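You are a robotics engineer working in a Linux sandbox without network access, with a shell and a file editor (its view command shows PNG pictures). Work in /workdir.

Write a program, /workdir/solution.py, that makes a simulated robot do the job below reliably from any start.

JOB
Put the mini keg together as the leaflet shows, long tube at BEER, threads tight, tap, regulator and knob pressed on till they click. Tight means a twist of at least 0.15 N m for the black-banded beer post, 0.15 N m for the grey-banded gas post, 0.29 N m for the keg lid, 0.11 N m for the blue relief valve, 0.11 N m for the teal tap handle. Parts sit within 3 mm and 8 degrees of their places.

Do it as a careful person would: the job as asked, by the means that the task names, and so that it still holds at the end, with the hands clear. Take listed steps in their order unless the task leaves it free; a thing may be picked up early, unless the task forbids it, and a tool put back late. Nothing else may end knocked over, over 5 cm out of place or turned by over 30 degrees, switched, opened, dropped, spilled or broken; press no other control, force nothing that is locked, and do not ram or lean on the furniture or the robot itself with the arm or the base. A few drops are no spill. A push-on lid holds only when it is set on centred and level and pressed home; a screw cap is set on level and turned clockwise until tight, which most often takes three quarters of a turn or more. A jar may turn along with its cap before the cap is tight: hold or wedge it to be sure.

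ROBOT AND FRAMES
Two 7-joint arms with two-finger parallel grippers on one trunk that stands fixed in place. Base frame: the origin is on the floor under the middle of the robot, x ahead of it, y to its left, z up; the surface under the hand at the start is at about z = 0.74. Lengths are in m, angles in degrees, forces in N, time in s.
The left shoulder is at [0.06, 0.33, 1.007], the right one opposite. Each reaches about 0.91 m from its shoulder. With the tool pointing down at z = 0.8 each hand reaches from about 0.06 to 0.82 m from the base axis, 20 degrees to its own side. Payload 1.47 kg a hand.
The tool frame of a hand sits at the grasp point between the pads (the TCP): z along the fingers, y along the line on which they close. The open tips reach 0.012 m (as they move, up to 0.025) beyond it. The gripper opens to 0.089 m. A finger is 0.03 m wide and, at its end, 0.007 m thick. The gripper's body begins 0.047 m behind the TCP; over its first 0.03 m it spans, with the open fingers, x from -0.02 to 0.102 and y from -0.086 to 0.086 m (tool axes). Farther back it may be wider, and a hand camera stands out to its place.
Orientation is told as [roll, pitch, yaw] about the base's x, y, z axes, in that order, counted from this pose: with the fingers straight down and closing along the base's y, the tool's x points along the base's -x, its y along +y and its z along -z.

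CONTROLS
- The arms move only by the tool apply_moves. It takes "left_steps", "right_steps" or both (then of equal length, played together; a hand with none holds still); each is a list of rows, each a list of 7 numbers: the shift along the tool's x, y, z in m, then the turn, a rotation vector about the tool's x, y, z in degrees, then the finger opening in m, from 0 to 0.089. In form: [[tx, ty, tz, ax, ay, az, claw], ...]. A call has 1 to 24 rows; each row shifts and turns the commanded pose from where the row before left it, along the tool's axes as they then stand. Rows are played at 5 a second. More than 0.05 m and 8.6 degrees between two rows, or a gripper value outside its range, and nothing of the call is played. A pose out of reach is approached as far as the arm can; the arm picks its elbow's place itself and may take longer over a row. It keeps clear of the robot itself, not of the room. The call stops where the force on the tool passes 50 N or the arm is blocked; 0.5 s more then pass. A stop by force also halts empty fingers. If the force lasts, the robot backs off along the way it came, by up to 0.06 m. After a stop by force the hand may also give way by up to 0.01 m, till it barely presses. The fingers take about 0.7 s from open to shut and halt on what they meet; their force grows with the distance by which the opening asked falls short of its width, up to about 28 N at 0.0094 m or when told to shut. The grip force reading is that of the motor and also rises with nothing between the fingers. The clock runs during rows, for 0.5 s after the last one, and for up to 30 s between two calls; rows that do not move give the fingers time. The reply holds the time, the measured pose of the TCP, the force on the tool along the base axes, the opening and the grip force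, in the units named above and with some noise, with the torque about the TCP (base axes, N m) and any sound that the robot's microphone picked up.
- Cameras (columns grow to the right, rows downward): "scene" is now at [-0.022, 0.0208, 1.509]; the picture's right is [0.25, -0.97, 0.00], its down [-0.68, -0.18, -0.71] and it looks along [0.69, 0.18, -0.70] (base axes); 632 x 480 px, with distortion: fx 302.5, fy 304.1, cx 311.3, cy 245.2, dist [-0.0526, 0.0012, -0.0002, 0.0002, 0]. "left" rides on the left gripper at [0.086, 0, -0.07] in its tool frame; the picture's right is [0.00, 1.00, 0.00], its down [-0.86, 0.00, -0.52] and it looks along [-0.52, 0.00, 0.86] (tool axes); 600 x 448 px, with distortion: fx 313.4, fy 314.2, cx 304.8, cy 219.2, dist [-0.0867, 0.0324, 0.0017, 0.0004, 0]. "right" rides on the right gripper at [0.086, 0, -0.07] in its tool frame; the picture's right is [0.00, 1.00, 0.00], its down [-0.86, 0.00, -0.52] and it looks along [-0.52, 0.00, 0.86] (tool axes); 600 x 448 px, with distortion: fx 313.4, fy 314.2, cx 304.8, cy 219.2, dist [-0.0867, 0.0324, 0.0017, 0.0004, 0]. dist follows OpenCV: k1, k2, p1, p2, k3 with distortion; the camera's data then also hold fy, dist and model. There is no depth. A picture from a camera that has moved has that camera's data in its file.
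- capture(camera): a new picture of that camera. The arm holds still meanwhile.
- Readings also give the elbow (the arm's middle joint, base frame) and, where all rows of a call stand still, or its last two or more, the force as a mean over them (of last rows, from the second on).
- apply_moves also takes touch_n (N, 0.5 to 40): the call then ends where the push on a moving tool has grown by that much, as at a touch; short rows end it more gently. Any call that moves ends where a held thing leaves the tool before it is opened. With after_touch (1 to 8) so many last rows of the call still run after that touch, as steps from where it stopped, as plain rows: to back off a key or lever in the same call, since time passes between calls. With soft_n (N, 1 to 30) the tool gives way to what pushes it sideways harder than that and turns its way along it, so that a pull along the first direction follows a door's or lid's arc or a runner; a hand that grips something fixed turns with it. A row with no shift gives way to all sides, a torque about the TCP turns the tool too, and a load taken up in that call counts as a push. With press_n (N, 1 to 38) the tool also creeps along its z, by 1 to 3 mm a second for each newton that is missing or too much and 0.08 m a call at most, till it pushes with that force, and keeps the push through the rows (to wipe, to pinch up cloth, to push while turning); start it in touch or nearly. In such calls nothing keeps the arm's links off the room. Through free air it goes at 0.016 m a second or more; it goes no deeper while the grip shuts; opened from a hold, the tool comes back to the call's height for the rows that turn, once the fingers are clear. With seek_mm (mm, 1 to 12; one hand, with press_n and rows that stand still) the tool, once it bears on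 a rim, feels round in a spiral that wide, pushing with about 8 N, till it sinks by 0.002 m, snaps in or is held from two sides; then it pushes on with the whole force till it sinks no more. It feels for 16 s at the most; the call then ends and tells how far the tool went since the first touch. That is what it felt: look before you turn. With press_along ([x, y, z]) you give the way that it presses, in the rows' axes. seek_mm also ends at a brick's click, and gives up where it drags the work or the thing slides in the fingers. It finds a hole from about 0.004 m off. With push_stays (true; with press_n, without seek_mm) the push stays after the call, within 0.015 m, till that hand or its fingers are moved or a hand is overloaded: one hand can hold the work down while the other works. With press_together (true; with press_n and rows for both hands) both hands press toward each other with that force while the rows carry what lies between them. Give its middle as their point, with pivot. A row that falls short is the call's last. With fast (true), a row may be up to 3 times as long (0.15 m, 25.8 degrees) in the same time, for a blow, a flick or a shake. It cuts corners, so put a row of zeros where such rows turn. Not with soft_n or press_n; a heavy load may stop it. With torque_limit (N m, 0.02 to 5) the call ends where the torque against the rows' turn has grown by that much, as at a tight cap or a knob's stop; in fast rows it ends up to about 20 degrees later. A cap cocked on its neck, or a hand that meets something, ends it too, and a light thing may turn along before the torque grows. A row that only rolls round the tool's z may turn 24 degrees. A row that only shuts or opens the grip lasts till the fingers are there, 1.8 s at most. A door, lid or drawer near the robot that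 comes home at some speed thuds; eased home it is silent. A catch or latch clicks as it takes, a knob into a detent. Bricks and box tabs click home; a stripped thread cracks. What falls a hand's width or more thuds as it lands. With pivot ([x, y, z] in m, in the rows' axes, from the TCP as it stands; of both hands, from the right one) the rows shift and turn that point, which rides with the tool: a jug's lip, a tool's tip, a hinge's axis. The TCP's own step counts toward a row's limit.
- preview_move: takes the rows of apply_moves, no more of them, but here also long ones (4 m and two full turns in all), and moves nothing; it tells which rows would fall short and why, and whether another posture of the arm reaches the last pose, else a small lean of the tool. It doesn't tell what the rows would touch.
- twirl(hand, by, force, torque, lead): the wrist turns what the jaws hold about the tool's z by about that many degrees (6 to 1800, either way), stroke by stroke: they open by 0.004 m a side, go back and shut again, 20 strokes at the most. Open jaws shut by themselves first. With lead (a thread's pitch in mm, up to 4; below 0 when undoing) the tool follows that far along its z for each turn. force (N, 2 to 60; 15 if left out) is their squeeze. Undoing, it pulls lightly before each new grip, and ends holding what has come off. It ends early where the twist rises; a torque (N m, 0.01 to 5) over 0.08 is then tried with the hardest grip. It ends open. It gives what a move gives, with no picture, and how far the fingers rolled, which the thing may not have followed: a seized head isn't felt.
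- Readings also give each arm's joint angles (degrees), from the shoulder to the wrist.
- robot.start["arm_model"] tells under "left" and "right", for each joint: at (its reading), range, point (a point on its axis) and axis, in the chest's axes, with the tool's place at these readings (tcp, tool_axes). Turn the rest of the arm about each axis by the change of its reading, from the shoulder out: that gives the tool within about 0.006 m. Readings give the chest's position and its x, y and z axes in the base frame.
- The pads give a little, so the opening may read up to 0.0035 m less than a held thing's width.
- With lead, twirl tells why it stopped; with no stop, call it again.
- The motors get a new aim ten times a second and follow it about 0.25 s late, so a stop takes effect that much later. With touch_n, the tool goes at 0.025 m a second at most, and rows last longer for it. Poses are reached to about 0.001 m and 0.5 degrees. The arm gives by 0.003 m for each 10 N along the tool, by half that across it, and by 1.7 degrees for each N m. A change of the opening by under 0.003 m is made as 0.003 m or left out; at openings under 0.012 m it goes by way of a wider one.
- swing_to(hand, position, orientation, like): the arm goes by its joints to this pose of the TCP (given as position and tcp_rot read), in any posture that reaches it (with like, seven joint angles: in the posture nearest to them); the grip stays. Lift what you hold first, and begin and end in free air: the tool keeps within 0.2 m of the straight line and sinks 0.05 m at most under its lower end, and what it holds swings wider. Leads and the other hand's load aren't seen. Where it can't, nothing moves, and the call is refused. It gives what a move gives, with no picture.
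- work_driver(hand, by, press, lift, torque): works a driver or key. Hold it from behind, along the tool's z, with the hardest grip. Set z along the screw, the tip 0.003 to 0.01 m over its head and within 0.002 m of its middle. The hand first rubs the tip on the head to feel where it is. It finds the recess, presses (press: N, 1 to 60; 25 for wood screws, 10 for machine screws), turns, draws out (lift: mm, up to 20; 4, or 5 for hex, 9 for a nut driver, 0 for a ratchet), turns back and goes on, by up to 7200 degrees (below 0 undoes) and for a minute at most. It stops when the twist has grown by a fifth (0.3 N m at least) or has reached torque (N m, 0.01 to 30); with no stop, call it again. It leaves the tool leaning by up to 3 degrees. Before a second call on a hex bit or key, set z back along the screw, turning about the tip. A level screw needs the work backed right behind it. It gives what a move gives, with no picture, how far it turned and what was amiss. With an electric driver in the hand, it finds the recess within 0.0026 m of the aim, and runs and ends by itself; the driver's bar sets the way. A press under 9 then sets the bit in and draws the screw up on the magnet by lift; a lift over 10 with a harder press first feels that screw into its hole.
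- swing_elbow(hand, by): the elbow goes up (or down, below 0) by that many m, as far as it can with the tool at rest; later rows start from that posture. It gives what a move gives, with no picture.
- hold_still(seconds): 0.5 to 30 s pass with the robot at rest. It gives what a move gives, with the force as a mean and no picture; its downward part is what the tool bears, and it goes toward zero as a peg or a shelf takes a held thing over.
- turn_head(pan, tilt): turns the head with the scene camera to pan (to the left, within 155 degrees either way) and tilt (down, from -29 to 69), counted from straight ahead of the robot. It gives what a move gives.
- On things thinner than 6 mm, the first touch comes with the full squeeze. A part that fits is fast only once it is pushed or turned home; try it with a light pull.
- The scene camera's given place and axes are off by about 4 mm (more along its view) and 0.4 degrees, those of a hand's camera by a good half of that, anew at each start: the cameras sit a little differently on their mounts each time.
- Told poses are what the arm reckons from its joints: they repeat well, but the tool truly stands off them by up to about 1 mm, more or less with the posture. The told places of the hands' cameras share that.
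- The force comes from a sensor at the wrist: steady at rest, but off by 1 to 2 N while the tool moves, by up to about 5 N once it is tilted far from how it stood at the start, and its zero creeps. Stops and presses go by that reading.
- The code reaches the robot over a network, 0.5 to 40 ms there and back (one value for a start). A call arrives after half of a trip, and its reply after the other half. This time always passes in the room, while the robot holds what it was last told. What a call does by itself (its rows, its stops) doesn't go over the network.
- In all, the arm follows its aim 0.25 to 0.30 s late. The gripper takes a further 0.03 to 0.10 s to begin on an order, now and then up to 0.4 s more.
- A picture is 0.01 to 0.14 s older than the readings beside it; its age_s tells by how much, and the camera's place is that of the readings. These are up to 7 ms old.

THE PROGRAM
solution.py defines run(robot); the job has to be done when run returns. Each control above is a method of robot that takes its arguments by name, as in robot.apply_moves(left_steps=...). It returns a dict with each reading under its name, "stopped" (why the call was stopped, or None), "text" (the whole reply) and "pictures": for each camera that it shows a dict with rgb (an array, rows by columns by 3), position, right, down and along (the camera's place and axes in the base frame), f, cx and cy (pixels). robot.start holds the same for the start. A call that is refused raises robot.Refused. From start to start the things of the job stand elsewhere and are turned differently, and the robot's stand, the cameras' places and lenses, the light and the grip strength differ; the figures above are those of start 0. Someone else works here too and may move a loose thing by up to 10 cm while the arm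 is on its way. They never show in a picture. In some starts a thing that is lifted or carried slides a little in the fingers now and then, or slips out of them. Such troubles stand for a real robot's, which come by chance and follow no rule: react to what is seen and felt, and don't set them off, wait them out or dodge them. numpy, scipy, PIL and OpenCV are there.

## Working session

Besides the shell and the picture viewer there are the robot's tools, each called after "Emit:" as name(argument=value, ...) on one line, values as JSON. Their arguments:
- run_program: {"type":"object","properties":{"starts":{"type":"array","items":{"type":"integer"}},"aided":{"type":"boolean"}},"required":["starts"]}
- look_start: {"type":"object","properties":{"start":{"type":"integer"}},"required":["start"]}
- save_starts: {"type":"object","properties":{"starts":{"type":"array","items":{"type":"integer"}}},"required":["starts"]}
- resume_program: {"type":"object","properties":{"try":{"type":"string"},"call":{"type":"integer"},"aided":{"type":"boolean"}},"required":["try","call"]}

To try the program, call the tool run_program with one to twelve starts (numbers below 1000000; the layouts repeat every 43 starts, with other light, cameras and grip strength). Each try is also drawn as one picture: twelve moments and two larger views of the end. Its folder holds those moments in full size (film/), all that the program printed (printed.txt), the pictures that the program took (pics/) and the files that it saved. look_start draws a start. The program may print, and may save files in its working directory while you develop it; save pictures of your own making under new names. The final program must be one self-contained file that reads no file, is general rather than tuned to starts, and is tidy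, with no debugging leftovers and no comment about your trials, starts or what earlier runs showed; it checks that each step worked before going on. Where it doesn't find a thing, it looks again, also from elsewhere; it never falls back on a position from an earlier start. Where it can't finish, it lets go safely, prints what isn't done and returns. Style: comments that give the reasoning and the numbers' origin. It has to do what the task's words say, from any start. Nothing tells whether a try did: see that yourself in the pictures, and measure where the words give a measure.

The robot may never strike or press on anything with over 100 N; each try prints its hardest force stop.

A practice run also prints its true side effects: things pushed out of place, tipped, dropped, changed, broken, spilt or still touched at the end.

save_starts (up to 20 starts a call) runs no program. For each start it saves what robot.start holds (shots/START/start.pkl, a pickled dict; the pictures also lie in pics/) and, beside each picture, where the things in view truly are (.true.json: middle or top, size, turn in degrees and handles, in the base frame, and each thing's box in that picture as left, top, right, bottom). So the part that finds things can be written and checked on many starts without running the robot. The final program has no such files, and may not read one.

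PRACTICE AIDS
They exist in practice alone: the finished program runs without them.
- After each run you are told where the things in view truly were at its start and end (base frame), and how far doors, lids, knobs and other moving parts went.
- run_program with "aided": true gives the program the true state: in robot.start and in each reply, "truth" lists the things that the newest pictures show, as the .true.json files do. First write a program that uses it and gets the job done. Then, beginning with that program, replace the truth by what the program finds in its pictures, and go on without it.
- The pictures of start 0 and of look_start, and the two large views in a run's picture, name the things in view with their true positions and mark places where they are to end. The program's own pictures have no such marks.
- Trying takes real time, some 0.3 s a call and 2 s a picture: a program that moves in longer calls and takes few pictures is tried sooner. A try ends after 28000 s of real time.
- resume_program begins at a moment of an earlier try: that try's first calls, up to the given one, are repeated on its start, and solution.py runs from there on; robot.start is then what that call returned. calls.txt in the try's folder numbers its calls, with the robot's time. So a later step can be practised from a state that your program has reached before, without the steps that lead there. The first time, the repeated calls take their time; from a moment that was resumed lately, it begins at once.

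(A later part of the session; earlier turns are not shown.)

```bash
cd /workdir; cat src/a_head.py src/b1_shape.py
```

```text
"""Assembles the mini keg in the leaflet's order with two arms and their hand cameras.

Every part is a turned solid. It is found by matching its outline and paint in pictures, taken with a
grip that is planned round the other things, looked at again over its place, set down by touch, and
then screwed tight or pressed home. Lengths are in m, angles in degrees. The sizes of the keg and its
parts were measured on the kit; those of the robot come from its description.
"""
from collections import namedtuple
from contextlib import suppress
from functools import cached_property, lru_cache

import cv2
import numpy as np
from scipy.optimize import least_squares, linear_sum_assignment
from scipy.spatial.transform import Rotation

MM = 0.001
UP = np.array([0.0, 0.0, 1.0])
TABLE = 0.74


class Mishap(Exception):
    """A step did not go as planned; it is tried again after a new look."""


def wrap(angle):
    return (angle + 180.0) % 360.0 - 180.0


def unit(v):
    return v / np.maximum(np.linalg.norm(v, axis=-1, keepdims=True), 1e-12)


def level(azimuth):
    """Horizontal unit vector(s) at an azimuth."""
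    a = np.radians(azimuth)
    return np.stack([np.cos(a), np.sin(a), 0 * a], -1)


def level_frames(azimuths):
    """For each azimuth, the rows ahead, left and up."""
    return np.stack([level(azimuths), level(azimuths + 90), level(azimuths) * 0 + UP], 1)


def bearing(v):
    return np.degrees(np.arctan2(v[..., 1], v[..., 0]))


def at_height(point, z):
    return np.array([point[0], point[1], z])


def apart(a, b):
    """Horizontal distance."""
    return np.linalg.norm(a[..., :2] - b[..., :2], axis=-1)


def mesh(*lines):
    return np.stack(np.meshgrid(*lines, indexing="ij"), -1).reshape(-1, len(lines))


def around(span, step):
    return np.arange(-round(span / step), round(span / step) + 1) * step


def square_grid(span, step):
    """Horizontal offsets."""
    return mesh(around(span, step), around(span, step), [0.0])


# ---------------------------------------------------------------------------------------------- shapes

PAINTS = ["steel", "dark", "grey", "pale", "band", "white", "red", "blue", "teal", "yellow"]


class Shape:
    """A turned solid. Bands are (top, radius below, radius above, paint) in mm from the foot up;
    bores are the radii of the openings in its foot and its top."""

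    def __init__(self, bands, bores=(0, 0), ring=False):
        lows = [0] + [band[0] for band in bands[:-1]]
        self.bands = [(z * MM, top * MM, r0 * MM, r1 * MM, paint) for z, (top, r0, r1, paint) in zip(lows, bands)]
        self.bores = [r * MM for r in bores]
        self.ring = ring
        self.height = self.bands[-1][1]
        self.radius = max(max(band[2:4]) for band in self.bands)
        self.templates = {}

    def radius_at(self, z):
        heights = [h for band in self.bands for h in (band[0], band[1] - 1e-6)]
        return np.interp(z, heights, [r for band in self.bands for r in band[2:4]], left=0, right=0)

    def foot_height(self, lean):
        """How high its foot is over the surface that it rests on, leaning that far from upright."""
        sine, cosine = abs(np.sin(np.radians(lean))), np.cos(np.radians(lean))
        return max(max(r0 * sine - z0 * cosine, r1 * sine - z1 * cosine) for z0, z1, r0, r1, _ in self.bands)

    def skin(self, foot, axis):
        """Rings of points over the surface."""
        first = unit(np.cross(axis, level(90.0) if abs(axis[2]) > 0.5 else UP))
        ring = level(np.arange(0, 360, 30.0)) @ [first, np.cross(axis, first), axis]
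        return foot + np.vstack([ring * max(r0, r1) + axis * z for z0, z1, r0, r1, _ in self.bands
                                 for z in np.linspace(z0, z1, 2 + int((z1 - z0) / 0.03))])

    def in_sight(self, points, eye):
        """Marches from each point toward the eye and tells whether the solid is out of the way."""
        rays = points[:, None] + unit(eye - points)[:, None] * np.geomspace(0.7 * MM, 0.15, 24)[:, None]
        return (np.hypot(rays[..., 0], rays[..., 1]) > self.radius_at(rays[..., 2]) - 0.1 * MM).all(1)

    def outline(self, eye, spacing):
        """Points and tangents on the contours and rims seen from an eye in the shape's xz plane."""
        points, tangents = [], []

        def facing(z, r, slope, cosine):
            return eye[0] * cosine - r - slope * (eye[2] - z) > 0

        def rim(z, r, slopes=None):
            count = max(8, int(2 * np.pi * r / spacing))
            out = level((np.arange(count) + 0.5) * 360 / count)
            if slopes:  # a smooth joint shows only where the surface turns away there
                out = out[facing(z, r, slopes[0], out[:, 0]) != facing(z, r, slopes[1], out[:, 0])]
            points.append(out * r + UP * z)
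            tangents.append(np.cross(UP, out) * 2 * np.pi * r / count)

        below = None
        for z0, z1, r0, r1, paint in self.bands:
            slope, count = (r1 - r0) / (z1 - z0), min(14, max(1, round((z1 - z0) / spacing)))
            z = z0 + (np.arange(count) + 0.5) * (z1 - z0) / count
            cosine = (r0 + slope * (eye[2] - z0)) / max(eye[0], 1e-6)
            for side in (-1, 1) if abs(cosine) < 1 else ():
                out = level(side * np.degrees(np.arccos(cosine)))
                points.append(np.outer(r0 + slope * (z - z0), out) + np.outer(z, UP))
                tangents.append(np.tile((out * slope + UP) * (z1 - z0) / count, (count, 1)))
            step = below is not None and abs(below[0] - r0) > 0.4 * MM
            rim(z0, r0, (below[1], slope) if below and not step and below[2] == paint else None)
            if step:
                rim(z0, below[0])
            below = (r1, slope, paint)
        rim(self.height, below[0])
        for z, r in zip((0, self.height), self.bores):
            if r:
                rim(z, r)
        points, tangents = np.vstack(points), np.vstack(tangents)
        seen = self.in_sight(points, eye)
        return points[seen], tangents[seen]

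    def patches(self, eye, count):
        """Points spread evenly over what the eye sees of the surface, with normals and paints."""
        rings = []  # height, radius, normal's radial and axial part, area, paint
        inner = self.bores[0]
        rings += [] if self.ring or not inner else [(0, inner / 2, 0, -1, inner ** 2, "dark")]
        below = "dark"
        for z0, z1, r0, r1, paint in self.bands + [(self.height, self.height, self.bores[1], 0, None)]:
            for share in (0.3, 0.7):
                r = inner + share * (r0 - inner)
                rings.append((z0, r, 0, np.sign(inner - r0), r * abs(r0 - inner), paint if r0 > inner else below))
                if paint:
                    r = r0 + share * (r1 - r0)
                    rings.append((z0 + share * (z1 - z0), r, 1, (r0 - r1) / (z1 - z0), r * (z1 - z0), paint))
            inner, below = r1, paint
        if self.bores[1] and not self.ring:
            rings.append((self.height, self.bores[1] / 2, 0, 1, self.bores[1] ** 2, "dark"))
        out = level(np.arange(7.5, 360, 15.0))
        points = np.vstack([out * r + UP * z for z, r, *_ in rings])
        normals = np.vstack([(out * radial + UP * axial) * area for _, _, radial, axial, area, _ in rings])
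        paints = np.repeat([PAINTS.index(ring[5] or "dark") for ring in rings], len(out))
        shown = np.maximum((normals * unit(eye - points)).sum(1), 0) * self.in_sight(points, eye)
        picks = np.searchsorted(np.cumsum(shown), (np.arange(count) + 0.5) / count * shown.sum())
        return points[picks], unit(normals[picks]), paints[picks]

    def template(self, angle, distance, fine):
        """Outline and patches for an eye at this angle (degrees) off the axis and this distance from the middle."""
        key = (angle, distance, fine)
        if key not in self.templates:
            eye = UP * self.height / 2 + distance * np.array([np.sin(np.radians(angle)), 0, np.cos(np.radians(angle))])
            spacing = max(self.radius / 3, 3 * MM) / (2.5 if fine else 1)
            self.templates[key] = self.outline(eye, spacing) + self.patches(eye, 48 if fine else 20)
        return self.templates[key]


def tube_shape(length):
    return Shape([(length - 5, 3.8, 3.8, "steel"), (length, 7, 7, "steel")], (2.6, 2.6))


POST = Shape([(18, 12.9, 12.9, "steel"), (25, 10.8, 10.8, "band"), (37, 9.7, 9.7, "steel"), (40, 9.7, 8, "steel")], (7, 3))
SHAPES = {
    "long tube": tube_shape(145),
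    "short tube": tube_shape(39),
    "poppet": Shape([(8, 2.3, 2.3, "white"), (17, 6.4, 6.4, "steel"), (19, 6.2, 6.2, "white"), (25, 6.2, 3, "white")]),
    "gas post": POST,
    "beer post": POST,
    "gasket": Shape([(6, 29, 29, "red")], (24, 24), ring=True),
    "lid": Shape([(18, 29, 29, "steel")], (23, 4.2)),
    "valve": Shape([(6, 3.5, 3.5, "yellow"), (18, 10.5, 10.5, "blue"), (21, 10.5, 8, "blue")]),
    "tap": Shape([(14, 15.8, 15.8, "dark"), (31, 13.5, 13.5, "dark"), (50.8, 10.5, 10.5, "steel"),
                  (52.5, 10.5, 8.7, "steel"), (64, 3.7, 3.7, "steel")], (10, 0)),
    "regulator": Shape([(14, 15.9, 15.9, "grey"), (31.4, 13.4, 13.4, "grey"), (50, 13.7, 13.7, "steel"),
                        (52.3, 13.7, 12.3, "steel"), (63.5, 4, 4, "yellow")], (10, 0)),
    "handle": Shape([(10, 10.5, 10.5, "teal"), (45, 10.5, 13, "teal"), (51.5, 13, 12.3, "teal"), (55, 12.3, 7.5, "teal")],
                    (4.5, 0)),
    "knob": Shape([(10, 14, 14, "yellow"), (15, 14, 12.5, "yellow")], (3.7, 0)),
}
PORT = Shape([(12, 8, 8, "steel")], (0, 4.3))
NECK = Shape([(16, 23, 23, "steel")], (0, 19.7))
BARREL = Shape([(168, 102, 102, "steel")], (0, 97))
FLANGE = Shape([(12, 8, 8, "steel"), (17, 7, 7, "steel")], (0, 2.6))  # a port with its tube in
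# What sticks out sideways: its shape, how far from the axis it begins and at what height.
NOSES = {"tap": (Shape([(36, 4.2, 4.2, "steel")]), 11 * MM, 42 * MM),
         "regulator": (Shape([(11, 11, 11, "steel")]), 14 * MM, 41 * MM)}
```

```bash
cd /workdir; cat src/b2_steps.py src/b3_hand.py
```

```text
# ---------------------------------------------------------------------------------------------- the job

DECK = 0.9  # the keg's top plate
STAND = 0.768  # top of the block that holds the long tube and the poppets
# Places across the keg, to the left of its neck as seen from the front, where the labels are.
BEER, MIDDLE, GAS = -0.068, 0.0, 0.068

# Heights of a part's foot: where it meets what takes it, where it comes to rest when set on, and where it ends.
# A thread has its pitch and the twist that the job asks for.
Step = namedtuple("Step", "kind site entry rest home fixing pitch twist", defaults=(None, 0, 0))
STEPS = [
    Step("long tube", BEER, 0.912, 0.772, 0.772),
    Step("short tube", GAS, 0.912, 0.878, 0.878),
    Step("poppet", BEER, 0.917, 0.909, 0.909),
    Step("poppet", GAS, 0.917, 0.909, 0.909),
    Step("gas post", GAS, 0.934, 0.9045, 0.900, "screw", 1.5 * MM, 0.15),
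    Step("beer post", BEER, 0.934, 0.9045, 0.900, "screw", 1.5 * MM, 0.15),
    Step("gasket", MIDDLE, 0.916, 0.915, 0.900),
    Step("lid", MIDDLE, 0.916, 0.913, 0.906, "screw", 3 * MM, 0.29),
    Step("valve", MIDDLE, 0.924, 0.922, 0.918, "screw", 1.1 * MM, 0.11),
    Step("tap", BEER, 0.940, 0.928, 0.927, "snap"),
    Step("regulator", GAS, 0.940, 0.928, 0.927, "snap"),
    Step("handle", BEER, 0.991, 0.9855, 0.979, "screw", 3 * MM, 0.11),
    Step("knob", GAS, 0.991, 0.980, 0.979, "snap"),
]

# How each part is taken, in mm: its width between the pads, and how high over its foot the fingers'
# lowest corner stays. That is as low as the place on the keg allows: the posts' fingers pass over the
# keg's rim, and the tubes hang by their flanges. The gasket is taken by its wall, so it stays round.
GRIPS = {"long tube": (14, 137), "short tube": (14, 31), "poppet": (12, 10), "gas post": (25, 10.5),
         "beer post": (25, 10.5), "gasket": (9.5, 2.7), "lid": (58, 2.5), "valve": (21, 7.5), "tap": (27, 18),
         "regulator": (28, 18), "handle": (26, 26), "knob": (28, 3)}
PINS = {"tap": (8, 53.5), "regulator": (7, 53.5)}
# The same for a part that lies. The fingers have to clear the table as it lies and as it stands; the regulator
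# is taken across its gauge.
LYING = {"long tube": (14, 121), "short tube": (14, 15), "poppet": (12.5, -2), "gas post": (25, 1.5), "beer post": (25, 1.5),
         "lid": (58, 1.5), "valve": (21, 1.5), "tap": (31.6, 1), "regulator": (38.7, 15), "handle": (25, 12), "knob": (28, 1.5)}
# An attitude is how far a part leans from upright, and how far its spout or gauge is then rolled up from its left.
# Those in which a fallen part comes to rest follow from its outline.
STANDING, HEADLONG = (0, 0), (180, 0)
FALLEN = {"long tube": [(89, 0)], "short tube": [(85, 0)], "poppet": [(90, 0)], "gas post": [(93, 0)], "beer post": [(93, 0)],
          "gasket": [], "lid": [(90, 0)], "valve": [(92, 0)], "tap": [(98, -8), (98, -172), (98, 90)],
          "regulator": [(93.5, -8), (93.5, -172), (73.5, -90)], "handle": [(87, 0)], "knob": [(90, 0)]}
STUBBY = ("lid", "valve", "knob")  # these can also land on their heads
TOPPLERS = ("long tube", "short tube", "poppet")  # too slender to be stood up on the table
IN_STAND = {"long tube": 0.748, "poppet": 0.760}  # height of the foot
WALL = 24.2 * MM  # from the gasket's middle to the middle between two flat pads on its wall


def resting(kind, places, attitude):
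    """Feet, axes and noses of a part at rest. A place is the point of the surface under its middle, and the heading it leans toward."""
    shape, (lean, roll) = SHAPES[kind], np.radians(attitude)
    ahead, left = level(places[..., 3]), level(places[..., 3] + 90)
    feet = places[..., :3] - ahead * np.sin(lean) * shape.height / 2 + UP * shape.foot_height(attitude[0])
    axes = ahead * np.sin(lean) + UP * np.cos(lean)
    return feet, axes, left * np.cos(roll) + np.cross(axes, left) * np.sin(roll) if kind in NOSES else None


class Piece:
    """A part and how it stands: its foot, its axis toward the top, and which way its spout or gauge points."""

    def __init__(self, kind, foot, axis=UP, nose=None):
        self.kind, self.shape = kind, SHAPES[kind]
        self.foot, self.axis, self.nose = foot, axis, nose
        self.score = 1.0  # how well it was seen

    @classmethod
    def at(cls, kind, place, attitude):
        return cls(kind, *resting(kind, place, attitude))

    @property
    def middle(self):
        return self.foot + self.axis * self.shape.height / 2

    @property
    def upright(self):
        return self.axis[2] > 0.5

    @property
    def lying(self):
        return abs(self.axis[2]) <= 0.5

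    @property
    def heading(self):
        return bearing(self.axis) if self.nose is None or self.lying else bearing(self.nose) - 90

    @property
    def lean(self):
        return np.degrees(np.arctan2(self.axis @ level(self.heading), self.axis[2]))

    @property
    def attitude(self):
        left = level(self.heading + 90)
        nose = left if self.nose is None else self.nose
        return self.lean, np.degrees(np.arctan2(nose @ np.cross(self.axis, left), nose @ left))

    @property
    def place(self):
        return np.array([*self.middle[:2], self.foot[2] - self.shape.foot_height(self.lean), self.heading])

    def moved(self, turn, shift):
        return Piece(self.kind, turn @ self.foot + shift, turn @ self.axis, None if self.nose is None else turn @ self.nose)

    def solids(self):
        """The turned solids that it is made of, each as shape, foot and axis."""
        yield self.shape, self.foot, self.axis
        if self.nose is not None:
            shape, out, height = NOSES[self.kind]
            yield shape, self.foot + self.axis * height + self.nose * out, self.nose

    def points(self):
        return np.vstack([shape.skin(foot, axis) for shape, foot, axis in self.solids()])

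    def columns(self):
        """What it takes up, as columns from the table: the ends of a line, a radius round it, a top."""
        for shape, foot, axis in self.solids():
            top = foot + axis * shape.height
            yield [*foot[:2], *top[:2], shape.radius, max(foot[2], top[2]) + shape.radius * np.hypot(*axis[:2])]


# ---------------------------------------------------------------------------------------------- the hand
# A pose is x, y, z of the TCP, the heading of the side that bears the camera, and the tilt of the
# fingers from straight down toward that heading. So the fingers always close along a level line.

CAMERA = np.array([0.086, 0.0, -0.07])
CAMERA_AXES = np.array([[0, 1, 0], [-0.856, 0, -0.517], [-0.517, 0, 0.856]]).T  # right, down, along
SHUT_TIP = np.array([0.015, 0.0, 0.0224])  # the middle of the shut fingers' front edge, as the camera sees it
REACH = 0.638  # of the 0.648 that upper arm and forearm span
WRIST = 163  # how far the last joint may be planned to turn
TILTS = (-35.5, 65.5)  # beyond these the camera or the box on the back comes lower than the finger tips


def tool_axes(heading, tilt):
    ahead, angle = level(heading), np.radians(tilt)[..., None]
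    x, z = np.cos(angle) * ahead + np.sin(angle) * UP, np.sin(angle) * ahead - np.cos(angle) * UP
    return np.stack([x, np.cross(z, x), z], -1)


def axes_of(poses):
    return tool_axes(poses[..., 3], poses[..., 4])


def shifted(poses, shift):
    return poses + np.append(shift, [0, 0])


def tip_depth(gap):
    """How far the finger tips reach beyond the TCP: they ride on 55 mm links, 12 mm beyond it when open."""
    return np.sqrt(0.055 ** 2 - (gap / 2 - 0.009) ** 2) - 0.030


def finger_boxes(gap):
    """The fingers as boxes (low corner, high corner) in the tool frame, measured from the pad's face and tip."""
    boxes = []
    for half, inner, outer, back, front in ((15, 0, 7, 10, 0), (15, 0, 11, 38, 10), (14, 1, 22, 48, 38),
                                            (14, 3, 36, 59, 48), (10, 3, 49, 85, 59)):
        box = np.array([[-half, inner, -back], [half, outer, -front]]) * MM + [0, gap / 2, tip_depth(gap)]
        boxes += [box, np.sort(box * [1, -1, 1], axis=0)]
    return boxes


# The gripper's body in two steps, the box on its back, the camera and its bracket, the round wrist as a cross.
BODY_BOXES = np.array([[[-23, -53, -85], [23, 53, -46]], [[-30, -50, -180], [30, 50, -85]],
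                       [[-55, -16, -118], [-30, 16, -80]], [[76, -14, -97], [110, 14, -64]],
                       [[40, -6, -120], [76, 6, -96]], [[-39, -16, -290], [39, 16, -130]],
                       [[-28, -30, -290], [28, 30, -180]]]) * MM


def corners(box):
    return mesh(*box.T)


@lru_cache(None)
def hand_points(gap):
    """Points over the hand's surface, closer together than a part is wide where it can meet one."""
    points = []
    for box in finger_boxes(gap) + list(BODY_BOXES):
        spacing = 0.016 if box[1, 2] > -0.07 else 0.028
        grid = mesh(*[np.linspace(low, high, 2 + int((high - low) / spacing)) for low, high in box.T])
        points.append(grid[((grid == box[0]) | (grid == box[1])).any(1)])
    return np.vstack(points)


def clearance(points, columns):
    """For each set of points, the least distance to the columns; below 0 inside one."""
    least = np.full(len(points), 0.1)
    x, y, z = np.moveaxis(points.astype(np.float32), -1, 0)
    lowest = z.min(1)
    for x0, y0, x1, y1, radius, top in columns:
        near = np.flatnonzero(lowest < top + 0.04)
        dx, dy, run_x, run_y = x[near] - x0, y[near] - y0, x1 - x0, y1 - y0
        share = np.clip((dx * run_x + dy * run_y) / (run_x ** 2 + run_y ** 2 + 1e-9), 0, 1)
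        beside, above = np.hypot(dx - share * run_x, dy - share * run_y) - radius, z[near] - top
        distance = np.hypot(beside.clip(0), above.clip(0)) + np.maximum(beside, above).clip(None, 0)
        least[near] = np.minimum(least[near], distance.min(1))
    return least


class Hold:
    """A part in the frame of a hand that takes it with this tilt. The part leans toward
    the hand's heading, and its spout or gauge is turned from that heading."""

    def __init__(self, kind, tilt, grip=None, turn=None, lean=0.0):
        shape, (self.width, self.lowest) = SHAPES[kind], np.multiply(grip or GRIPS[kind], MM)
        # Open, the pads leave 7 mm to each side. From the rise on, the tips are over the part and its foot shows.
        self.opening = self.width + 0.014
        self.rise = max(0.035, shape.height - self.lowest + 0.015)
        self.clear = shape.height - self.lowest + 0.003  # the least rise that takes the tips off the part
        up, back = tool_axes(0.0, tilt).T @ UP, tool_axes(0.0, tilt + lean).T
        axis, nose = back @ UP, None if turn is None else back @ level(turn)
        if abs(axis @ up) > 0.5:
            # A tilted pad takes the part near its lower corner: 15 mm over that, the axis is as far from its side as from its tip.
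            way = -1 if tilt < 0 else 1
            ahead, corner = way * tool_axes(0.0, tilt)[0], np.array([-0.015 * way, WALL * shape.ring, tip_depth(self.width)])
            foot = corner + ahead * 0.015 * np.tan(np.radians(45 - abs(tilt))) - up * (self.lowest - shape.foot_height(lean))
        else:
            tips = mesh([-0.015, 0.015], [0], [tip_depth(self.width)])
            offset = (shape.radius_at(self.lowest + 0.02) - self.width / 2) * nose[1] if kind == "regulator" else 0
            foot = np.linalg.solve([axis, up, [0, 1, 0]], [(tips @ axis).min() - self.lowest,
                                                           (tips @ up).min() - shape.radius / 6 + shape.foot_height(lean), offset])
        self.piece = Piece(kind, foot, axis, nose)

    @property
    def tilt(self):
        """The hand's tilt at which the part is upright."""
        return np.degrees(np.arctan2(self.piece.axis[0], -self.piece.axis[2]))

    def heading(self, nose):
        """The hand's heading at which the upright part's nose points that way."""
        return bearing(nose) - bearing(tool_axes(0.0, self.tilt) @ self.piece.nose)

    def poses(self, feet, headings, leans=0.0):
        """The hand's poses that put the part on these feet."""
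        tilts = wrap(np.full(len(headings), self.tilt) - leans)
        return np.column_stack([feet - tool_axes(headings, tilts) @ self.piece.foot, headings, tilts])

    def choices(self, piece):
        """All poses of the hand in which the held part is where that one is."""
        if piece.lying:
            return self.poses(piece.foot, piece.heading + np.array([0, 180.0]), piece.lean * np.array([1, -1]))
        headings = np.arange(0, 360, 7.5) if self.piece.nose is None else np.array([self.heading(piece.nose)])
        return self.poses(piece.foot, headings, piece.lean)

    def draw_in(self, piece):
        """The pads draw the part to their middle; along them it stays where it was seen."""
        self.piece = Piece(piece.kind, np.array([piece.foot[0], self.piece.foot[1], piece.foot[2]]), unit(piece.axis * [1, 0, 1]), piece.nose)
        return self.piece


class Clutch(Hold):
    """A hold from any side, round that share of the part's length. The part turns in it as
    it will and may have any width, so it only serves to get the part out into the open."""
    tilt = 0.0

    def __init__(self, piece, tilt, skew, share):
        super().__init__(piece.kind, tilt, (GRIPS[piece.kind][0], 1.2))
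        axes, self.tilt, self.skew, self.width = tool_axes(piece.heading + skew, tilt), tilt, skew, None
        under = at_height(piece.foot + piece.axis * share * piece.shape.height, piece.place[2])
        if piece.lying:
            ahead, aside, _ = level_frames(np.array([piece.heading + skew]))[0] @ (piece.points() - under).T
            right, left = np.percentile(aside[abs(ahead) < 0.03], [0, 100])
            under += level(piece.heading + skew + 90) * (left + right) / 2
            self.opening, self.rise = left - right + 0.01, 2 * piece.shape.radius + 0.02
        self.piece = piece.moved(axes.T, self.piece.foot - axes.T @ under)

    def choices(self, piece):
        return self.poses(piece.foot, np.array([piece.heading + self.skew]))

    def draw_in(self, piece):
        return self.piece
```

```bash
cd /workdir; cat src/c_view.py
```

```text
# ---------------------------------------------------------------------------------------------- pictures

WOOD = np.array([0.22, -0.5])


class View:
    """One picture, freed of its distortion, with maps of edge direction and of paint."""

    def __init__(self, picture, mount=np.zeros(6), hand=None, cast=np.zeros(2)):
        self.hand = hand  # position and axes of the tool that bears the camera
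        self.cast = cast  # the tint of bare metal, as this camera sees it in this light
        self.focal = np.array([picture["f"], picture.get("fy", picture["f"])])
        self.centre = np.array([picture["cx"], picture["cy"]])
        # A hand camera's told place is up to 3 mm at odds with the told TCP, by which the arm is steered.
        position, axes = (hand[0] + hand[1] @ CAMERA, hand[1] @ CAMERA_AXES) if hand else (
            np.array(picture["position"], float), np.column_stack([picture["right"], picture["down"], picture["along"]]))
        left, _, right = np.linalg.svd(axes)
        self.told = position, left @ right
        self.remount(mount)
        lens = np.array([[self.focal[0], 0, self.centre[0]], [0, self.focal[1], self.centre[1]], [0, 0, 1]])
        size = picture["rgb"].shape[1::-1]
        maps = cv2.initUndistortRectifyMap(lens, np.array(picture.get("dist", np.zeros(5))), None, lens, size, cv2.CV_32F)
        self.rgb = cv2.remap(picture["rgb"], *maps, cv2.INTER_CUBIC, borderMode=cv2.BORDER_REPLICATE).astype(np.float32)
        self.open = np.ones(self.rgb.shape[:2], np.float32)
        self.edges = {False: self.edge_map(1.0), True: self.edge_map(0.0)}
        logs = np.log(cv2.GaussianBlur(self.rgb, (0, 0), 0.7).clip(0) + 4)
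        self.light, self.tint = logs.max(2), logs[..., ::2] - logs[..., 1:2]  # red and blue over green

    def remount(self, mount):
        """Applies the mount's error: a shift and a turn in the camera's own axes."""
        position, axes = self.told
        self.position = position + axes @ mount[:3]
        self.axes = axes @ Rotation.from_rotvec(mount[3:]).as_matrix()

    def edge_map(self, blur):
        """Edge direction as a doubled-angle vector whose length saturates with the relative contrast."""
        smooth = cv2.GaussianBlur(self.rgb, (0, 0), 0.7)
        local = cv2.GaussianBlur(self.rgb.mean(2), (0, 0), 3)[..., None] + 12
        gx, gy = (cv2.Scharr(smooth, cv2.CV_32F, *d, scale=1 / 32) / local for d in ((1, 0), (0, 1)))
        tensor = np.dstack([(gx * gx - gy * gy).sum(2), 2 * (gx * gy).sum(2), (gx * gx + gy * gy).sum(2)])
        if blur:
            tensor = cv2.GaussianBlur(tensor, (0, 0), blur)
        power = tensor[..., 2:] + 1e-9
        return tensor[..., :2] / (np.sqrt(power) * (np.sqrt(power) + 0.12) if not blur else power + 0.08 ** 2)

    @cached_property
    def detail(self):
        """The light without its slow changes."""
        return self.light - cv2.GaussianBlur(self.light, (0, 0), 6)

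    @cached_property
    def paints(self):
        """How much each pixel looks like each of PAINTS. The wood's tint lies at about WOOD from that of
        bare metal, less where it shines; so its tint, like the light, is taken from the surroundings."""
        def surroundings(image, scale):
            small = cv2.resize(image * scale, None, fx=0.25, fy=0.25).clip(0, 255).astype(np.uint8)
            return cv2.resize(cv2.medianBlur(small, 25), image.shape[::-1]) / np.float32(scale)

        def ramp(value, low, high):
            return np.clip((value - low) / (high - low), 0, 1)

        light, (red, blue) = self.light - surroundings(self.light, 45), np.moveaxis(self.tint - self.cast, 2, 0).astype(np.float32)
        woody = (red * WOOD[0] + blue * WOOD[1]) / (WOOD @ WOOD)
        wood = np.maximum(surroundings(woody, 100), 0.6)
        plain = ramp(woody / wood, 0.7, 0.35) * ramp(blue, 0.55, 0.35) * ramp(abs(red), 0.3, 0.18)
        dark, pale = ramp(light, -0.45, -1.0), plain * ramp(light, -1.1, -0.7)
        return np.stack([plain * ramp(light, -1.8, -1.3), dark, np.maximum(plain, ramp(light, -0.2, -0.6) * ramp(red, 0.35, 0.25)),
                         pale, np.maximum(pale, dark), plain * ramp(light, -0.2, 0.15),
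                         ramp(red, 0.55, 0.75), ramp(blue, 0.3, 0.55) * ramp(red, -0.15, -0.4),
                         ramp(red, -0.3, -0.6) * ramp(abs(blue - 0.1), 0.45, 0.25),
                         ramp(woody - wood, 0.5, 1.2) * ramp(light, -0.25, 0.05) * ramp(red, 0.42, 0.3)]).astype(np.float32)

    def hide(self, points):
        """Leaves the outline of these points out of all matching."""
        cv2.fillConvexPoly(self.open, cv2.convexHull(self.project(points).clip(-5e3, 5e3).astype(np.int32)), 0)

    def hide_nose(self, piece):
        """Leaves out a spout or gauge that stands before its part's body; tells whether there is one."""
        noses = [shape.skin(foot, axis) for shape, foot, axis in piece.solids() if axis is piece.nose and axis @ unit(self.position - foot) > 0.2]
        for points in noses:
            self.hide(points)
        return bool(noses)

    def project(self, points):
        local = (points - self.position) @ self.axes
        return local[..., :2] / np.maximum(local[..., 2:], 1e-3) * self.focal + self.centre

    def ray(self, pixels):
        flat = (pixels - self.centre) / self.focal
        return np.concatenate([flat, np.ones_like(flat[..., :1])], -1) @ self.axes.T

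    @staticmethod
    def sample(image, pixels):
        return cv2.remap(image, pixels.astype(np.float32), None, cv2.INTER_LINEAR)

    def frames(self, shape, feet, axes, fine):
        """Groups poses by the angle under which they are seen; yields their indices, frames and template."""
        sight = self.position - feet - axes * shape.height / 2
        distance = np.linalg.norm(sight, axis=1)
        along = (sight * axes).sum(1)
        toward = unit(sight - axes * along[:, None] + 1e-9)
        frames = np.stack([toward, np.cross(axes, toward), axes], 1)
        angle = np.degrees(np.arccos(np.clip(along / distance, -1, 1)))
        # A fine search is local, so one template serves it and the score has no jumps.
        angle = np.full(len(feet), np.round(np.median(angle) / 2) * 2) if fine else np.round(angle / 8) * 8
        reach = round(float(np.median(distance)), 2) if fine else 0.3
        for value in np.unique(angle):
            group = np.flatnonzero(angle == value)
            for chunk in np.array_split(group, len(group) // 4000 + 1):
                yield chunk, frames[chunk], shape.template(value, reach, fine)

    def follows(self, points, tangents, fine, hidden_too=False):
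        """For each set of points on lines: how well the picture's edges follow them (-1 to 1), and the share in view."""
        pixels = self.project(points)
        run = self.project(points + tangents) - pixels
        length = np.linalg.norm(run, axis=-1) + 1e-6
        shown = length if hidden_too else self.sample(self.open, pixels) * length
        edge = self.sample(self.edges[fine], pixels)
        agree = edge[..., 0] * (run[..., 1] ** 2 - run[..., 0] ** 2) - 2 * edge[..., 1] * run[..., 0] * run[..., 1]
        return (agree / length ** 2 * shown).sum(1) / (shown.sum(1) + 1e-6), shown.sum(1) / length.sum(1)

    def match(self, shape, feet, axes, fine=False):
        """The same for the outline of a shape in each of many poses."""
        fit, seen = np.zeros(len(feet)), np.zeros(len(feet))
        for index, frames, (points, tangents, *_) in self.frames(shape, feet, np.broadcast_to(axes, feet.shape), fine):
            fit[index], seen[index] = self.follows(feet[index, None] + points @ frames, tangents @ frames, fine)
        return fit, seen

    def colour(self, shape, feet, axes):
        """For each pose, the share of the surface that has the right paint. Polished steel mirrors
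        the wood from its sides, so it counts only where it faces up."""
        share = np.zeros(len(feet))
        height, width = self.open.shape
        for index, frames, (_, _, points, normals, paints) in self.frames(shape, feet, np.broadcast_to(axes, feet.shape), False):
            pixels = np.round(self.project(feet[index, None] + points @ frames)).astype(int)
            column, row = pixels[..., 0].clip(0, width - 1), pixels[..., 1].clip(0, height - 1)
            weight = np.where((paints == 0) & (frames[:, :, 2] @ normals.T < 0.7), 0, self.open[row, column])
            weight *= (column == pixels[..., 0]) & (row == pixels[..., 1])
            share[index] = (self.paints[paints, row, column] * weight).sum(1) / (weight.sum(1) + 0.3)
        return share
```

```bash
cd /workdir; cat src/d_fit.py
```

```text
# ---------------------------------------------------------------------------------------------- finding things

def search(score, start, stages):
    """Grid searches, each round the best of the one before. A stage tells whether it uses the fine
    edges, then a span and a step for each parameter. Returns the best parameters and their score."""
    for fine, *ranges in stages:
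        grid = start + mesh(*[around(*pair) for pair in ranges])
        values = score(grid, fine)
        start = grid[values.argmax()]
    return start, values.max()


def flat_stages(span, *still):
    """Stages for a search in x and y down to 0.1 mm; a pixel is about 0.5 mm at close range."""
    return [(fine, (reach, step), (reach, step), *still)
            for fine, reach, step in ((False, span, 0.7 * MM), (True, 1.2 * MM, 0.3 * MM), (True, 0.3 * MM, 0.1 * MM))]


def locate(view, shape, foot, span, axis=UP):
    """The shape's place near that foot, at the same height, and how well it fits there."""
    def score(feet, fine):
        fit, seen = view.match(shape, feet, axis, fine)
        return fit * np.minimum(seen / 0.6, 1)
    return search(score, foot, flat_stages(span, (0, 1)))


def finger_tip(views):
    """The pixel at which the tip of the shut fingers shows, the same in all pictures of one hand."""
    points = SHUT_TIP + np.vstack([mesh([0], [-6.2, 6.2], np.arange(-13, 0, 2)), mesh([0], [-5.5, -4, -2.5, 2.5, 4, 5.5], [0])]) * MM
    tangents = np.array([[0, 0, 2]] * 14 + [[0, 2, 0]] * 6) * MM

    def score(shifts, fine):
        return sum(view.follows(view.hand[0] + (points + shifts[:, None]) @ view.hand[1].T, tangents @ view.hand[1].T, fine, True)[0]
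                   for view in views)
    shift, _ = search(score, np.zeros(3), [(False, (0, 1), (0.007, 0.3 * MM), (0.011, 0.5 * MM)),
                                           (True, (0, 1), (0.5 * MM, 0.05 * MM), (MM, 0.1 * MM))])
    return views[0].project(views[0].hand[0] + views[0].hand[1] @ (SHUT_TIP + shift))


class Keg:
    """Where the keg stands (x, y and the way its back faces) and what is on it so far."""
    # Points over its two labels, which are 36 by 20 mm. Nothing ever covers both, so it is followed by them.
    LABELS = np.vstack([mesh(around(0.011, 1.1 * MM), around(0.019, 1.2 * MM), [0]) + [-0.04, side * 0.055, 0] for side in (-1, 1)])

    def __init__(self):
        self.place = np.zeros(3)
        self.lettering = None  # how the labels look
        self.done = []  # the steps whose parts are on it
        self.tops = {BEER: (PORT, DECK), MIDDLE: (NECK, DECK), GAS: (PORT, DECK)}  # shape and its foot's height

    def site(self, site, z, places=None):
        places = self.place if places is None else places
        return places * [1, 1, 0] + site * level(places[..., 2] + 90) + z * UP

    def columns(self):
        middle, back, left = self.site(MIDDLE, 0), level(self.place[2]), level(self.place[2] + 90)
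        yield [*middle[:2], *middle[:2], 0.102, DECK]
        rim = middle + 0.0995 * level(np.arange(0, 361, 20.0))
        yield from ([*a[:2], *b[:2], 0.003, 0.908] for a, b in zip(rim, rim[1:]))
        yield [*(middle + 0.09 * back + 0.045 * left)[:2], *(middle + 0.09 * back - 0.045 * left)[:2], 0.014, 0.947]
        for site, radius, top in ((BEER, PORT.radius, DECK + FLANGE.height), (MIDDLE, NECK.radius, DECK + NECK.height), (GAS, PORT.radius, DECK + FLANGE.height)):
            yield [*self.site(site, 0)[:2], *self.site(site, 0)[:2], radius, top]
        for step in self.done:
            yield from self.part(step, step.home).columns() if "tube" not in step.kind else ()

    def part(self, step, height):
        """A step's part over its place, with its foot at that height and its spout or gauge to the front."""
        return Piece(step.kind, self.site(step.site, height), UP, level(self.place[2] + 180) if step.kind in NOSES else None)

    def deck(self):
        """Spots all over its free top, 4 mm apart."""
        middle = self.site(MIDDLE, DECK)
        spots = middle + square_grid(0.092, 0.004)
        return spots[(apart(spots, middle) < 0.094) & (clearance(spots[:, None] + 0.006 * UP, self.columns()) > 0.003)]

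    def hides(self, eye, points):
        """Whether the lines of sight to these points run through the barrel."""
        middle, sight = self.site(MIDDLE, 0), eye - points
        below_top = np.clip((DECK - points[:, 2]) / sight[:, 2], 0, 1)
        nearest = ((middle - points) * sight)[:, :2].sum(1) / ((sight[:, :2] ** 2).sum(1) + 1e-9)
        return (apart(points + sight * np.clip(nearest, 0, below_top)[:, None], middle) < 0.102) & (below_top > 0)

    def add(self, step):
        self.done.append(step)
        if step.kind != "gasket":
            self.tops[step.site] = (FLANGE, DECK) if "tube" in step.kind else (SHAPES[step.kind], step.home)

    def spot(self, view):
        """Finds the barrel anywhere on the table in front of the robot, in the head's picture."""
        def score(feet, fine):
            fit, seen = view.match(BARREL, feet, UP, fine)
            return fit * seen
        foot, fit = search(score, np.array([0.6, 0, TABLE]),
                           [(False, (0.27, 0.003), (0.4, 0.003), (0, 1)), (True, (0.003, MM), (0.003, MM), (0, 1))])
        self.place[:2] = foot[:2]
        return fit

    def fit(self, views, span, turn):
        """Fits its place, within that span and turn, to the outlines of its three openings."""
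        def score(places, fine):
            fits = np.array([view.match(shape, self.site(site, z, places), UP, fine)
                             for view in views for site, (shape, z) in self.tops.items()])
            return fits.prod(1).sum(0) / (fits[:, 1].sum(0) + 0.5)
        self.place, _ = search(score, self.place, [(False, (span, 1.5 * MM), (span, 1.5 * MM), (turn, 1.5)),
                                                   (True, (1.2 * MM, 0.4 * MM), (1.2 * MM, 0.4 * MM), (1, 0.5))])

    def labels(self, view, places, every=1):
        """What the picture shows where the labels would be for each place, and how much of it is in view."""
        pixels = view.project(self.site(MIDDLE, DECK, places)[:, None] + self.LABELS[::every] @ level_frames(places[:, 2]))
        return view.sample(view.detail, pixels), view.sample(view.open, pixels)

    def learn(self, views):
        looks, shown = np.moveaxis([self.labels(view, self.place[None]) for view in views], 1, 0)
        self.lettering = ((looks * shown).sum(0) / (shown.sum(0) + 0.1))[0]

    def follow(self, view, span, turn, least=0.6):
        """Finds the keg again within that span and turn, by the correlation of its labels with how they looked
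        at first. That is over 0.9 where both show well, and under 0.8 at any wrong place. Tells whether it was seen."""
        def score(places, fine):
            scores, every = [], 1 if fine else 5
            for chunk in np.array_split(places, len(places) // 2000 + 1):
                (look, shown), known = self.labels(view, chunk, every), self.lettering[::every]
                power = np.maximum(shown @ known ** 2, 0.3 * known @ known) * ((shown * look ** 2).sum(1) + 1e-6)
                scores.append((shown * look) @ known / np.sqrt(power))
            return np.concatenate(scores)
        place, fit = search(score, self.place, [(False, (span, 1.5 * MM), (span, 1.5 * MM), (turn, 1.5))] + [
            (True, (3 * step * MM, step * MM), (3 * step * MM, step * MM), (min(turn, 3 * step), step)) for step in (0.45, 0.12)])
        self.seen = fit
        if fit > least:
            self.place = place
        return fit > least

    def cast(self, views):
        """The tint of the bare plate before and behind the neck."""
        points = self.site(MIDDLE, DECK) + 0.05 * level(self.place[2] + np.append(around(45, 5), 180 + around(20, 5)))
        pixels = [view.project(points)[None] for view in views]
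        return np.median(np.vstack([view.sample(view.tint, at)[view.sample(view.open, at) > 0.9] for view, at in zip(views, pixels)]), 0)

    def calibrate(self, views, tip):
        """Fits the keg's place together with the error of the camera's mount, which views from three
        sides and the pixel of the shut fingers' tip tell apart. The mount is off by some 3 mm and
        0.005 rad; the finger tip is good to half a pixel, the keg, through the arm's own errors, to one."""
        unknowns = np.append(np.zeros(6), self.place)
        for span in (0.009, 0.002):
            sightings = []
            for view in views:
                for site, (shape, z) in self.tops.items():
                    foot, fit = locate(view, shape, self.site(site, z), span)
                    if fit > 0.25:
                        sightings.append((view, site, z + shape.height, view.project(foot + UP * shape.height)))

            def misfit(x):
                for view in views:
                    view.remount(x[:6])
                pixels = [view.project(self.site(site, z, x[6:])) - pixel for view, site, z, pixel in sightings]
                fingers = views[0].project(views[0].hand[0] + views[0].hand[1] @ SHUT_TIP) - tip
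                return np.concatenate([np.ravel(pixels), fingers / 0.5, x[:3] / 0.003, x[3:6] / 0.005])

            if len(sightings) < 6:
                raise Mishap("the keg's openings were not seen")
            unknowns = least_squares(misfit, unknowns, x_scale=[MM] * 8 + [0.1], loss="soft_l1", f_scale=2).x
            misfit(unknowns)
            self.place = unknowns[6:]
        return unknowns[:6]


class Leaflet:
    """The leaflet, 0.42 wide, leans back by 30 degrees on a riser 0.1 high; parts can stand close to it.
    Its place is the middle of the riser's front edge and the way its back faces."""
    LINES = np.array([[[0, -0.22, 0.828], [0, 0.22, 0.828]], [[0.007, -0.21, 0.84], [0.007, 0.21, 0.84]],
                      [[0.007, -0.21, 0.84], [0.16, -0.21, 1.105]], [[0.007, 0.21, 0.84], [0.16, 0.21, 1.105]],
                      [[0.16, -0.21, 1.105], [0.16, 0.21, 1.105]]])

    def __init__(self):
        self.place = np.array([2.0, 0, 0])

    def fit(self, views, start, span, turn):
        run = (self.LINES[:, 1] - self.LINES[:, 0]) / 20
        points = (self.LINES[:, :1] + run[:, None] * np.arange(0.5, 20)[:, None]).reshape(-1, 3)

        def score(places, fine):
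            frames = level_frames(places[:, 2])
            world, tangents = (places * [1, 1, 0])[:, None] + points @ frames, np.repeat(run, 20, 0) @ frames
            fits = np.array([view.follows(world, tangents, fine) for view in views])
            return fits.prod(1).sum(0) / (fits[:, 1].sum(0) + 0.3)
        self.place, fit = search(score, start, [(False, (span, span / 16), (span, span / 16), (turn, turn / 8)),
                                                (True, (span / 16, span / 64), (span / 16, span / 64), (1, 0.5))])
        return fit

    def clearance(self, points):
        offset = points - self.place * [1, 1, 0]
        back, aside, z = offset @ level(self.place[2]), offset @ level(self.place[2] + 90), points[..., 2]
        face = np.maximum(np.maximum(-back, z - 1.105), (z - 0.84) * 0.5 - back * 0.866)
        return np.maximum(face, abs(aside) - 0.22).min(1)


def likeness(views, keg, kind, feet, axes=UP, noses=None):
    """How much the pictures look as if that part stood there: edge fit times paint, averaged over the
    views that show the place. About 0.5 for the right part, under 0.25 for bare wood."""
    shape, axes = SHAPES[kind], np.broadcast_to(axes, feet.shape)

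    def measure(view, near):
        fit, seen = view.match(shape, feet[near], axes[near])
        fit *= np.minimum(seen / 0.6, 1)
        fit *= view.colour(shape, feet[near], axes[near])
        if noses is None or noses[0, 2] < -0.7:  # a gauge that it rests on is mostly hidden
            return fit * (1 if noses is None else 0.9)
        nose, out, height = NOSES[kind]
        roots = (feet + axes * height + noses * out)[near]
        more, shown = view.match(nose, roots, noses[near])
        return fit * (0.7 + 1.2 * more * shown * (0.3 + 0.7 * view.colour(nose, roots, noses[near])))
    return averaged(views, keg, feet + 0.8 * shape.height * axes, measure)


def averaged(views, keg, points, measure):
    """The mean of a measure over the views that show each point. The measure takes a view and the points' indices."""
    total, count = np.zeros(len(points)), np.full(len(points), 0.3)
    for view in views:
        pixels = view.project(points)
        near = np.flatnonzero(((pixels > 4) & (pixels < np.subtract(view.open.shape[::-1], 5))).all(1))
        near = near[(view.open[tuple(pixels[near].T[::-1].astype(int))] > 0) & ~keg.hides(view.position, points[near])]
        if len(near):
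            total[near] += measure(view, near)
            count[near] += 1
    return total / count


def occupied(views, keg, spots):
    """The spots over which, at the height of a lying part, most views show something else than wood."""
    points = spots + 0.009 * UP

    def painted(view, near):
        return cv2.dilate(view.paints.max(0), np.ones((5, 5)))[tuple(view.project(points[near]).T[::-1].astype(int))]
    return spots[averaged(views, keg, points, painted) > 0.5]


def sightings(views, keg, kind, spots, attitude):
    """The likeliest places among the spots for a part in that attitude, each with its score."""
    shape = SHAPES[kind]
    headings = np.arange(0, 360, np.degrees(0.008 / shape.height)) if attitude[0] % 180 else [0]
    places = np.column_stack([np.repeat(spots, len(headings), 0), np.tile(headings, len(spots))])
    feet, axes, _ = resting(kind, places, attitude)
    paint = averaged(views, keg, feet + 0.8 * shape.height * axes, lambda view, near: view.colour(shape, feet[near], axes[near]))
    places, found = places[paint > 0.25], []
    if not len(places):
        return found
    scores = likeness(views, keg, kind, *resting(kind, places, attitude)[:2])
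    places = (places[np.argsort(-scores)[:400], None] + mesh([-MM, MM], [-MM, MM], [0], [0])).reshape(-1, 4)
    scores = likeness(views, keg, kind, *resting(kind, places, attitude)[:2])
    while len(found) < 4 and scores.max() > 0.05:
        place = places[scores.argmax()]
        scores[(apart(places, place) < 0.015) & (abs(wrap(places[:, 3] - place[3])) < 90)] = 0
        found.append(refit(views, keg, Piece.at(kind, place, attitude), 0.002))
    return found


def way_up(view, piece):
    """A standing part the way up that a close picture shows. Its foot has a rim that its top lacks: that of its bore or its stem."""
    shape, under, out = piece.shape, piece.place[:3], level(np.arange(0, 360, 10.0))
    foot, _ = locate(view, shape, under + shape.height * UP, 0.006, -UP)
    rims = foot + square_grid(1.5 * MM, 0.3 * MM)[:, None] + out * (shape.bores[0] or shape.radius_at(MM))
    # The valve's chamfer runs close to where its stem would be; on the other parts nothing does.
    if view.follows(rims, np.cross(UP, out) * MM, True)[0].max() > (0.5 if piece.kind == "valve" else 0.16):
        return Piece(piece.kind, foot, -UP)
    return piece if piece.upright else Piece(piece.kind, locate(view, shape, under, 0.006)[0])


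def pallor(views, keg, post):
    """How much of a post's band looks pale. The grey one is as dark as the black one on its shaded side, but over
    all sides it gives 0.25 or more from afar and 0.65 from close by, where the black one stays under 0.2."""
    def measure(view, _):
        foot, _ = locate(view, POST, post.foot, 1.4 * MM, post.axis)
        _, frames, _ = next(view.frames(POST, foot[None], post.axis[None], True))
        band = np.vstack([0.011 * level(around(100, 10)) + z * UP for z in (0.021, 0.024)])
        return view.sample(view.paints[PAINTS.index("pale")], view.project(foot + band @ frames[0])[None]).mean()
    return averaged(views, keg, post.middle[None], measure)[0]


def share_out(found, kinds):
    """Gives each kind one of the sighted things, so that the scores' sum is highest. Returns scores and parts."""
    things, scores, pieces = [], np.zeros((len(kinds), len(found))), {}
    for score, piece in sorted(found, key=lambda pair: -pair[0]):
        core = piece.foot + piece.axis * np.linspace(0, piece.shape.height, 9)[:, None]
        same = [index for index, other in enumerate(things) if clearance(core[None], other.columns())[0] < piece.shape.radius / 2]
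        things += [] if same else [piece]
        thing = same[0] if same else len(things) - 1
        for row in np.flatnonzero(np.array(kinds) == piece.kind):
            if (row, thing) not in pieces:
                scores[row, thing], pieces[row, thing] = score, piece
    return [(scores[pair], pieces[pair]) for pair in zip(*linear_sum_assignment(-scores)) if pair in pieces]


def hole_area(view, top):
    """How many square millimetres within 6.5 mm of that point are much darker than the steel round them."""
    disc = square_grid(0.007, 0.5 * MM)
    light = view.sample(view.light, view.project(top + disc[apart(disc, np.zeros(3)) < 0.0065])[None])[0]
    return np.clip((np.percentile(light, 80) - light - 0.7) / 0.4, 0, 1).sum() * 0.25


def part_on(view, keg, step):
    """The part as it stands on its place, or None. It has to show in outline and paint, and about as well as what it covers.
    A tube shows by the hole, which it narrows from some 50 to 25 square millimetres; a poppet by its white cap over that hole."""
    below, height = keg.tops[step.site]
    shape, home = (FLANGE, DECK) if "tube" in step.kind else (SHAPES[step.kind], step.home)
    offsets = mesh(around(1.5 * MM, 0.5 * MM), around(1.5 * MM, 0.5 * MM), np.arange(0, 0.012, MM))
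    feet = keg.site(step.site, home) + offsets
    fits = view.match(shape, feet, UP, True)[0] - 10 * offsets[:, 2] - 30 * apart(offsets, np.zeros(3))
    fit, foot = fits.max(), feet[fits.argmax()]
    paint = view.colour(shape, foot[None], UP)[0]
    covered = locate(view, below, keg.site(step.site, height), MM)[1] if below.radius < shape.radius + 1.5 * MM else 0
    keg.seen = (fit, paint, covered, hole_area(view, foot + shape.height * UP))
    if "tube" in step.kind:
        there = fit > 0.27 and hole_area(view, foot + shape.height * UP) < 40
    else:
        there = paint > 0.85 if step.kind == "poppet" else fit * paint > 0.1 and fit > covered - 0.12
    return Piece(step.kind, foot + (step.home - home) * UP) if there else None


def gasket_on(view, keg, step):
    """The gasket round the neck as a picture from the side shows it, or None. It has 1 mm of play. So it lies flat,
    or wedges at about 13 degrees, or hangs on the neck's rim, the steeper the farther it is off toward its low side."""
    shape, (neck, _) = SHAPES[step.kind], locate(view, NECK, keg.site(MIDDLE, DECK), 1.4 * MM)
    view.hide(neck + NECK.height * UP + (NECK.radius + MM) * level(np.arange(0, 360, 15.0)))
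    x, y, low, lean = mesh(around(MM, 0.5 * MM), around(MM, 0.5 * MM), np.arange(0, 360, 15.0), [0, 13, 16, 18, 20]).T
    sine, off = np.sin(np.radians(lean))[:, None], (lean[:, None] - 16).clip(0) * MM
    axes = level(low) * sine + UP * np.sqrt(1 - sine ** 2)
    feet = neck + np.column_stack([x, y, shape.radius * sine]) + level(low) * (off - sine * shape.height / 2)
    fits, paint = view.match(shape, feet, axes)[0], view.colour(shape, feet, axes)
    best = (fits * paint).argmax()
    keg.seen = (fits[best], paint[best], (fits*paint)[lean == 0].max(), (fits*paint)[lean > 0].max())
    return Piece(step.kind, feet[best], axes[best]) if paint[best] > 0.5 else None


def in_hand(view, hold):
    """The held part as the picture shows it, in the tool frame. The pads keep it in their middle, but it can tip
    between them, and a tube, which hangs by its thin flange, can lean either way. The picture tells how far the part
    is off across the line of sight. The first millimetre of that is the grip's own error; more means that it slid down."""
    (position, axes), held = view.hand, hold.piece
    along, height = unit(np.cross(held.axis, [0, 1, 0])), hold.lowest + 0.005
    hangs = "tube" in held.kind
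    view.hide_nose(held.moved(axes, position))
    across = along if hangs else unit(np.cross([0, 1, 0], held.middle - CAMERA))

    def posed(x):
        axis = Rotation.from_rotvec(np.outer(x[:, 1], [0, 1, 0]) + np.outer(x[:, 2], along), degrees=True).apply(held.axis)
        return held.foot + np.outer(x[:, 0], across) + (held.axis - axis) * height, axis

    def score(x, fine):
        feet, axis = posed(x)
        feet = position + feet @ axes.T
        fit, seen = view.match(held.shape, feet, axis @ axes.T, fine)
        if hangs:  # a tube's end is little of its outline, but it alone tells the lean toward the camera
            out = level(np.linspace(-60, 60, 7)) @ [unit(along * along[0]), [0, 1, 0], [0, 0, 0]] @ axes.T
            fit += 0.3 * view.follows(feet[:, None] + 3.8 * MM * out, np.cross(axes @ held.axis, out) * MM, fine)[0]
        return fit * (seen if hangs else np.minimum(seen / 0.6, 1)) - 0.02 * (abs(x[:, 0]) / 0.002 + np.hypot(x[:, 1], x[:, 2]).clip(0, 12) / 2)
    coarse = [(0.003, 0.5 * MM), (8, 0.4), (8, 0.4)] if hangs else [(0.006, 0.5 * MM), (48, 1.5), (0, 1)]
    best, fit = search(score, np.zeros(3), [(False, *coarse), (True, *[(min(span, step), step / 3) for span, step in coarse])])
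    (foot,), (axis,) = posed(best[None])
    if held.shape.ring:  # its wall is drawn to the pads' middle from any side
        foot = foot - across * best[0]
    elif not hangs:
        sideways, downward = along @ across, -held.axis @ across
        slide = max(best[0] - sideways * MM, 0) * max(downward, 0) / (downward ** 2 + 0.05)
        foot += along * (best[0] - slide * downward) * sideways / (sideways ** 2 + 0.1) - held.axis * slide - across * best[0]
    view.fit = fit
    return Piece(held.kind, foot, axis, held.nose) if fit > 0.2 else held


def refit(views, keg, piece, span, turn=180):
    """Fits a part's place within that span and turn. Returns its score and the part."""
    def score(places, fine, nosed=True):
        feet, axes, noses = resting(piece.kind, places, piece.attitude)
        return likeness(views, keg, piece.kind, feet, axes, noses if nosed else None)

    def stage(reach, step, *heading):
        return False, (reach, step), (reach, step), (0, 1), heading
    if piece.lying:
        place, fit = search(score, piece.place, [stage(span, MM, min(turn, 15), 3), stage(MM, 0.5 * MM, 2, 1)])
    else:
        place, fit = search(lambda places, fine: score(places, fine, False), piece.place, [stage(span, 0.7 * MM, 0, 1)])
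        if piece.nose is not None:
            place, fit = search(score, place, [stage(MM, MM, turn, 4), stage(0, 1, 3, 1)])
    return fit, Piece.at(piece.kind, place, piece.attitude)
```

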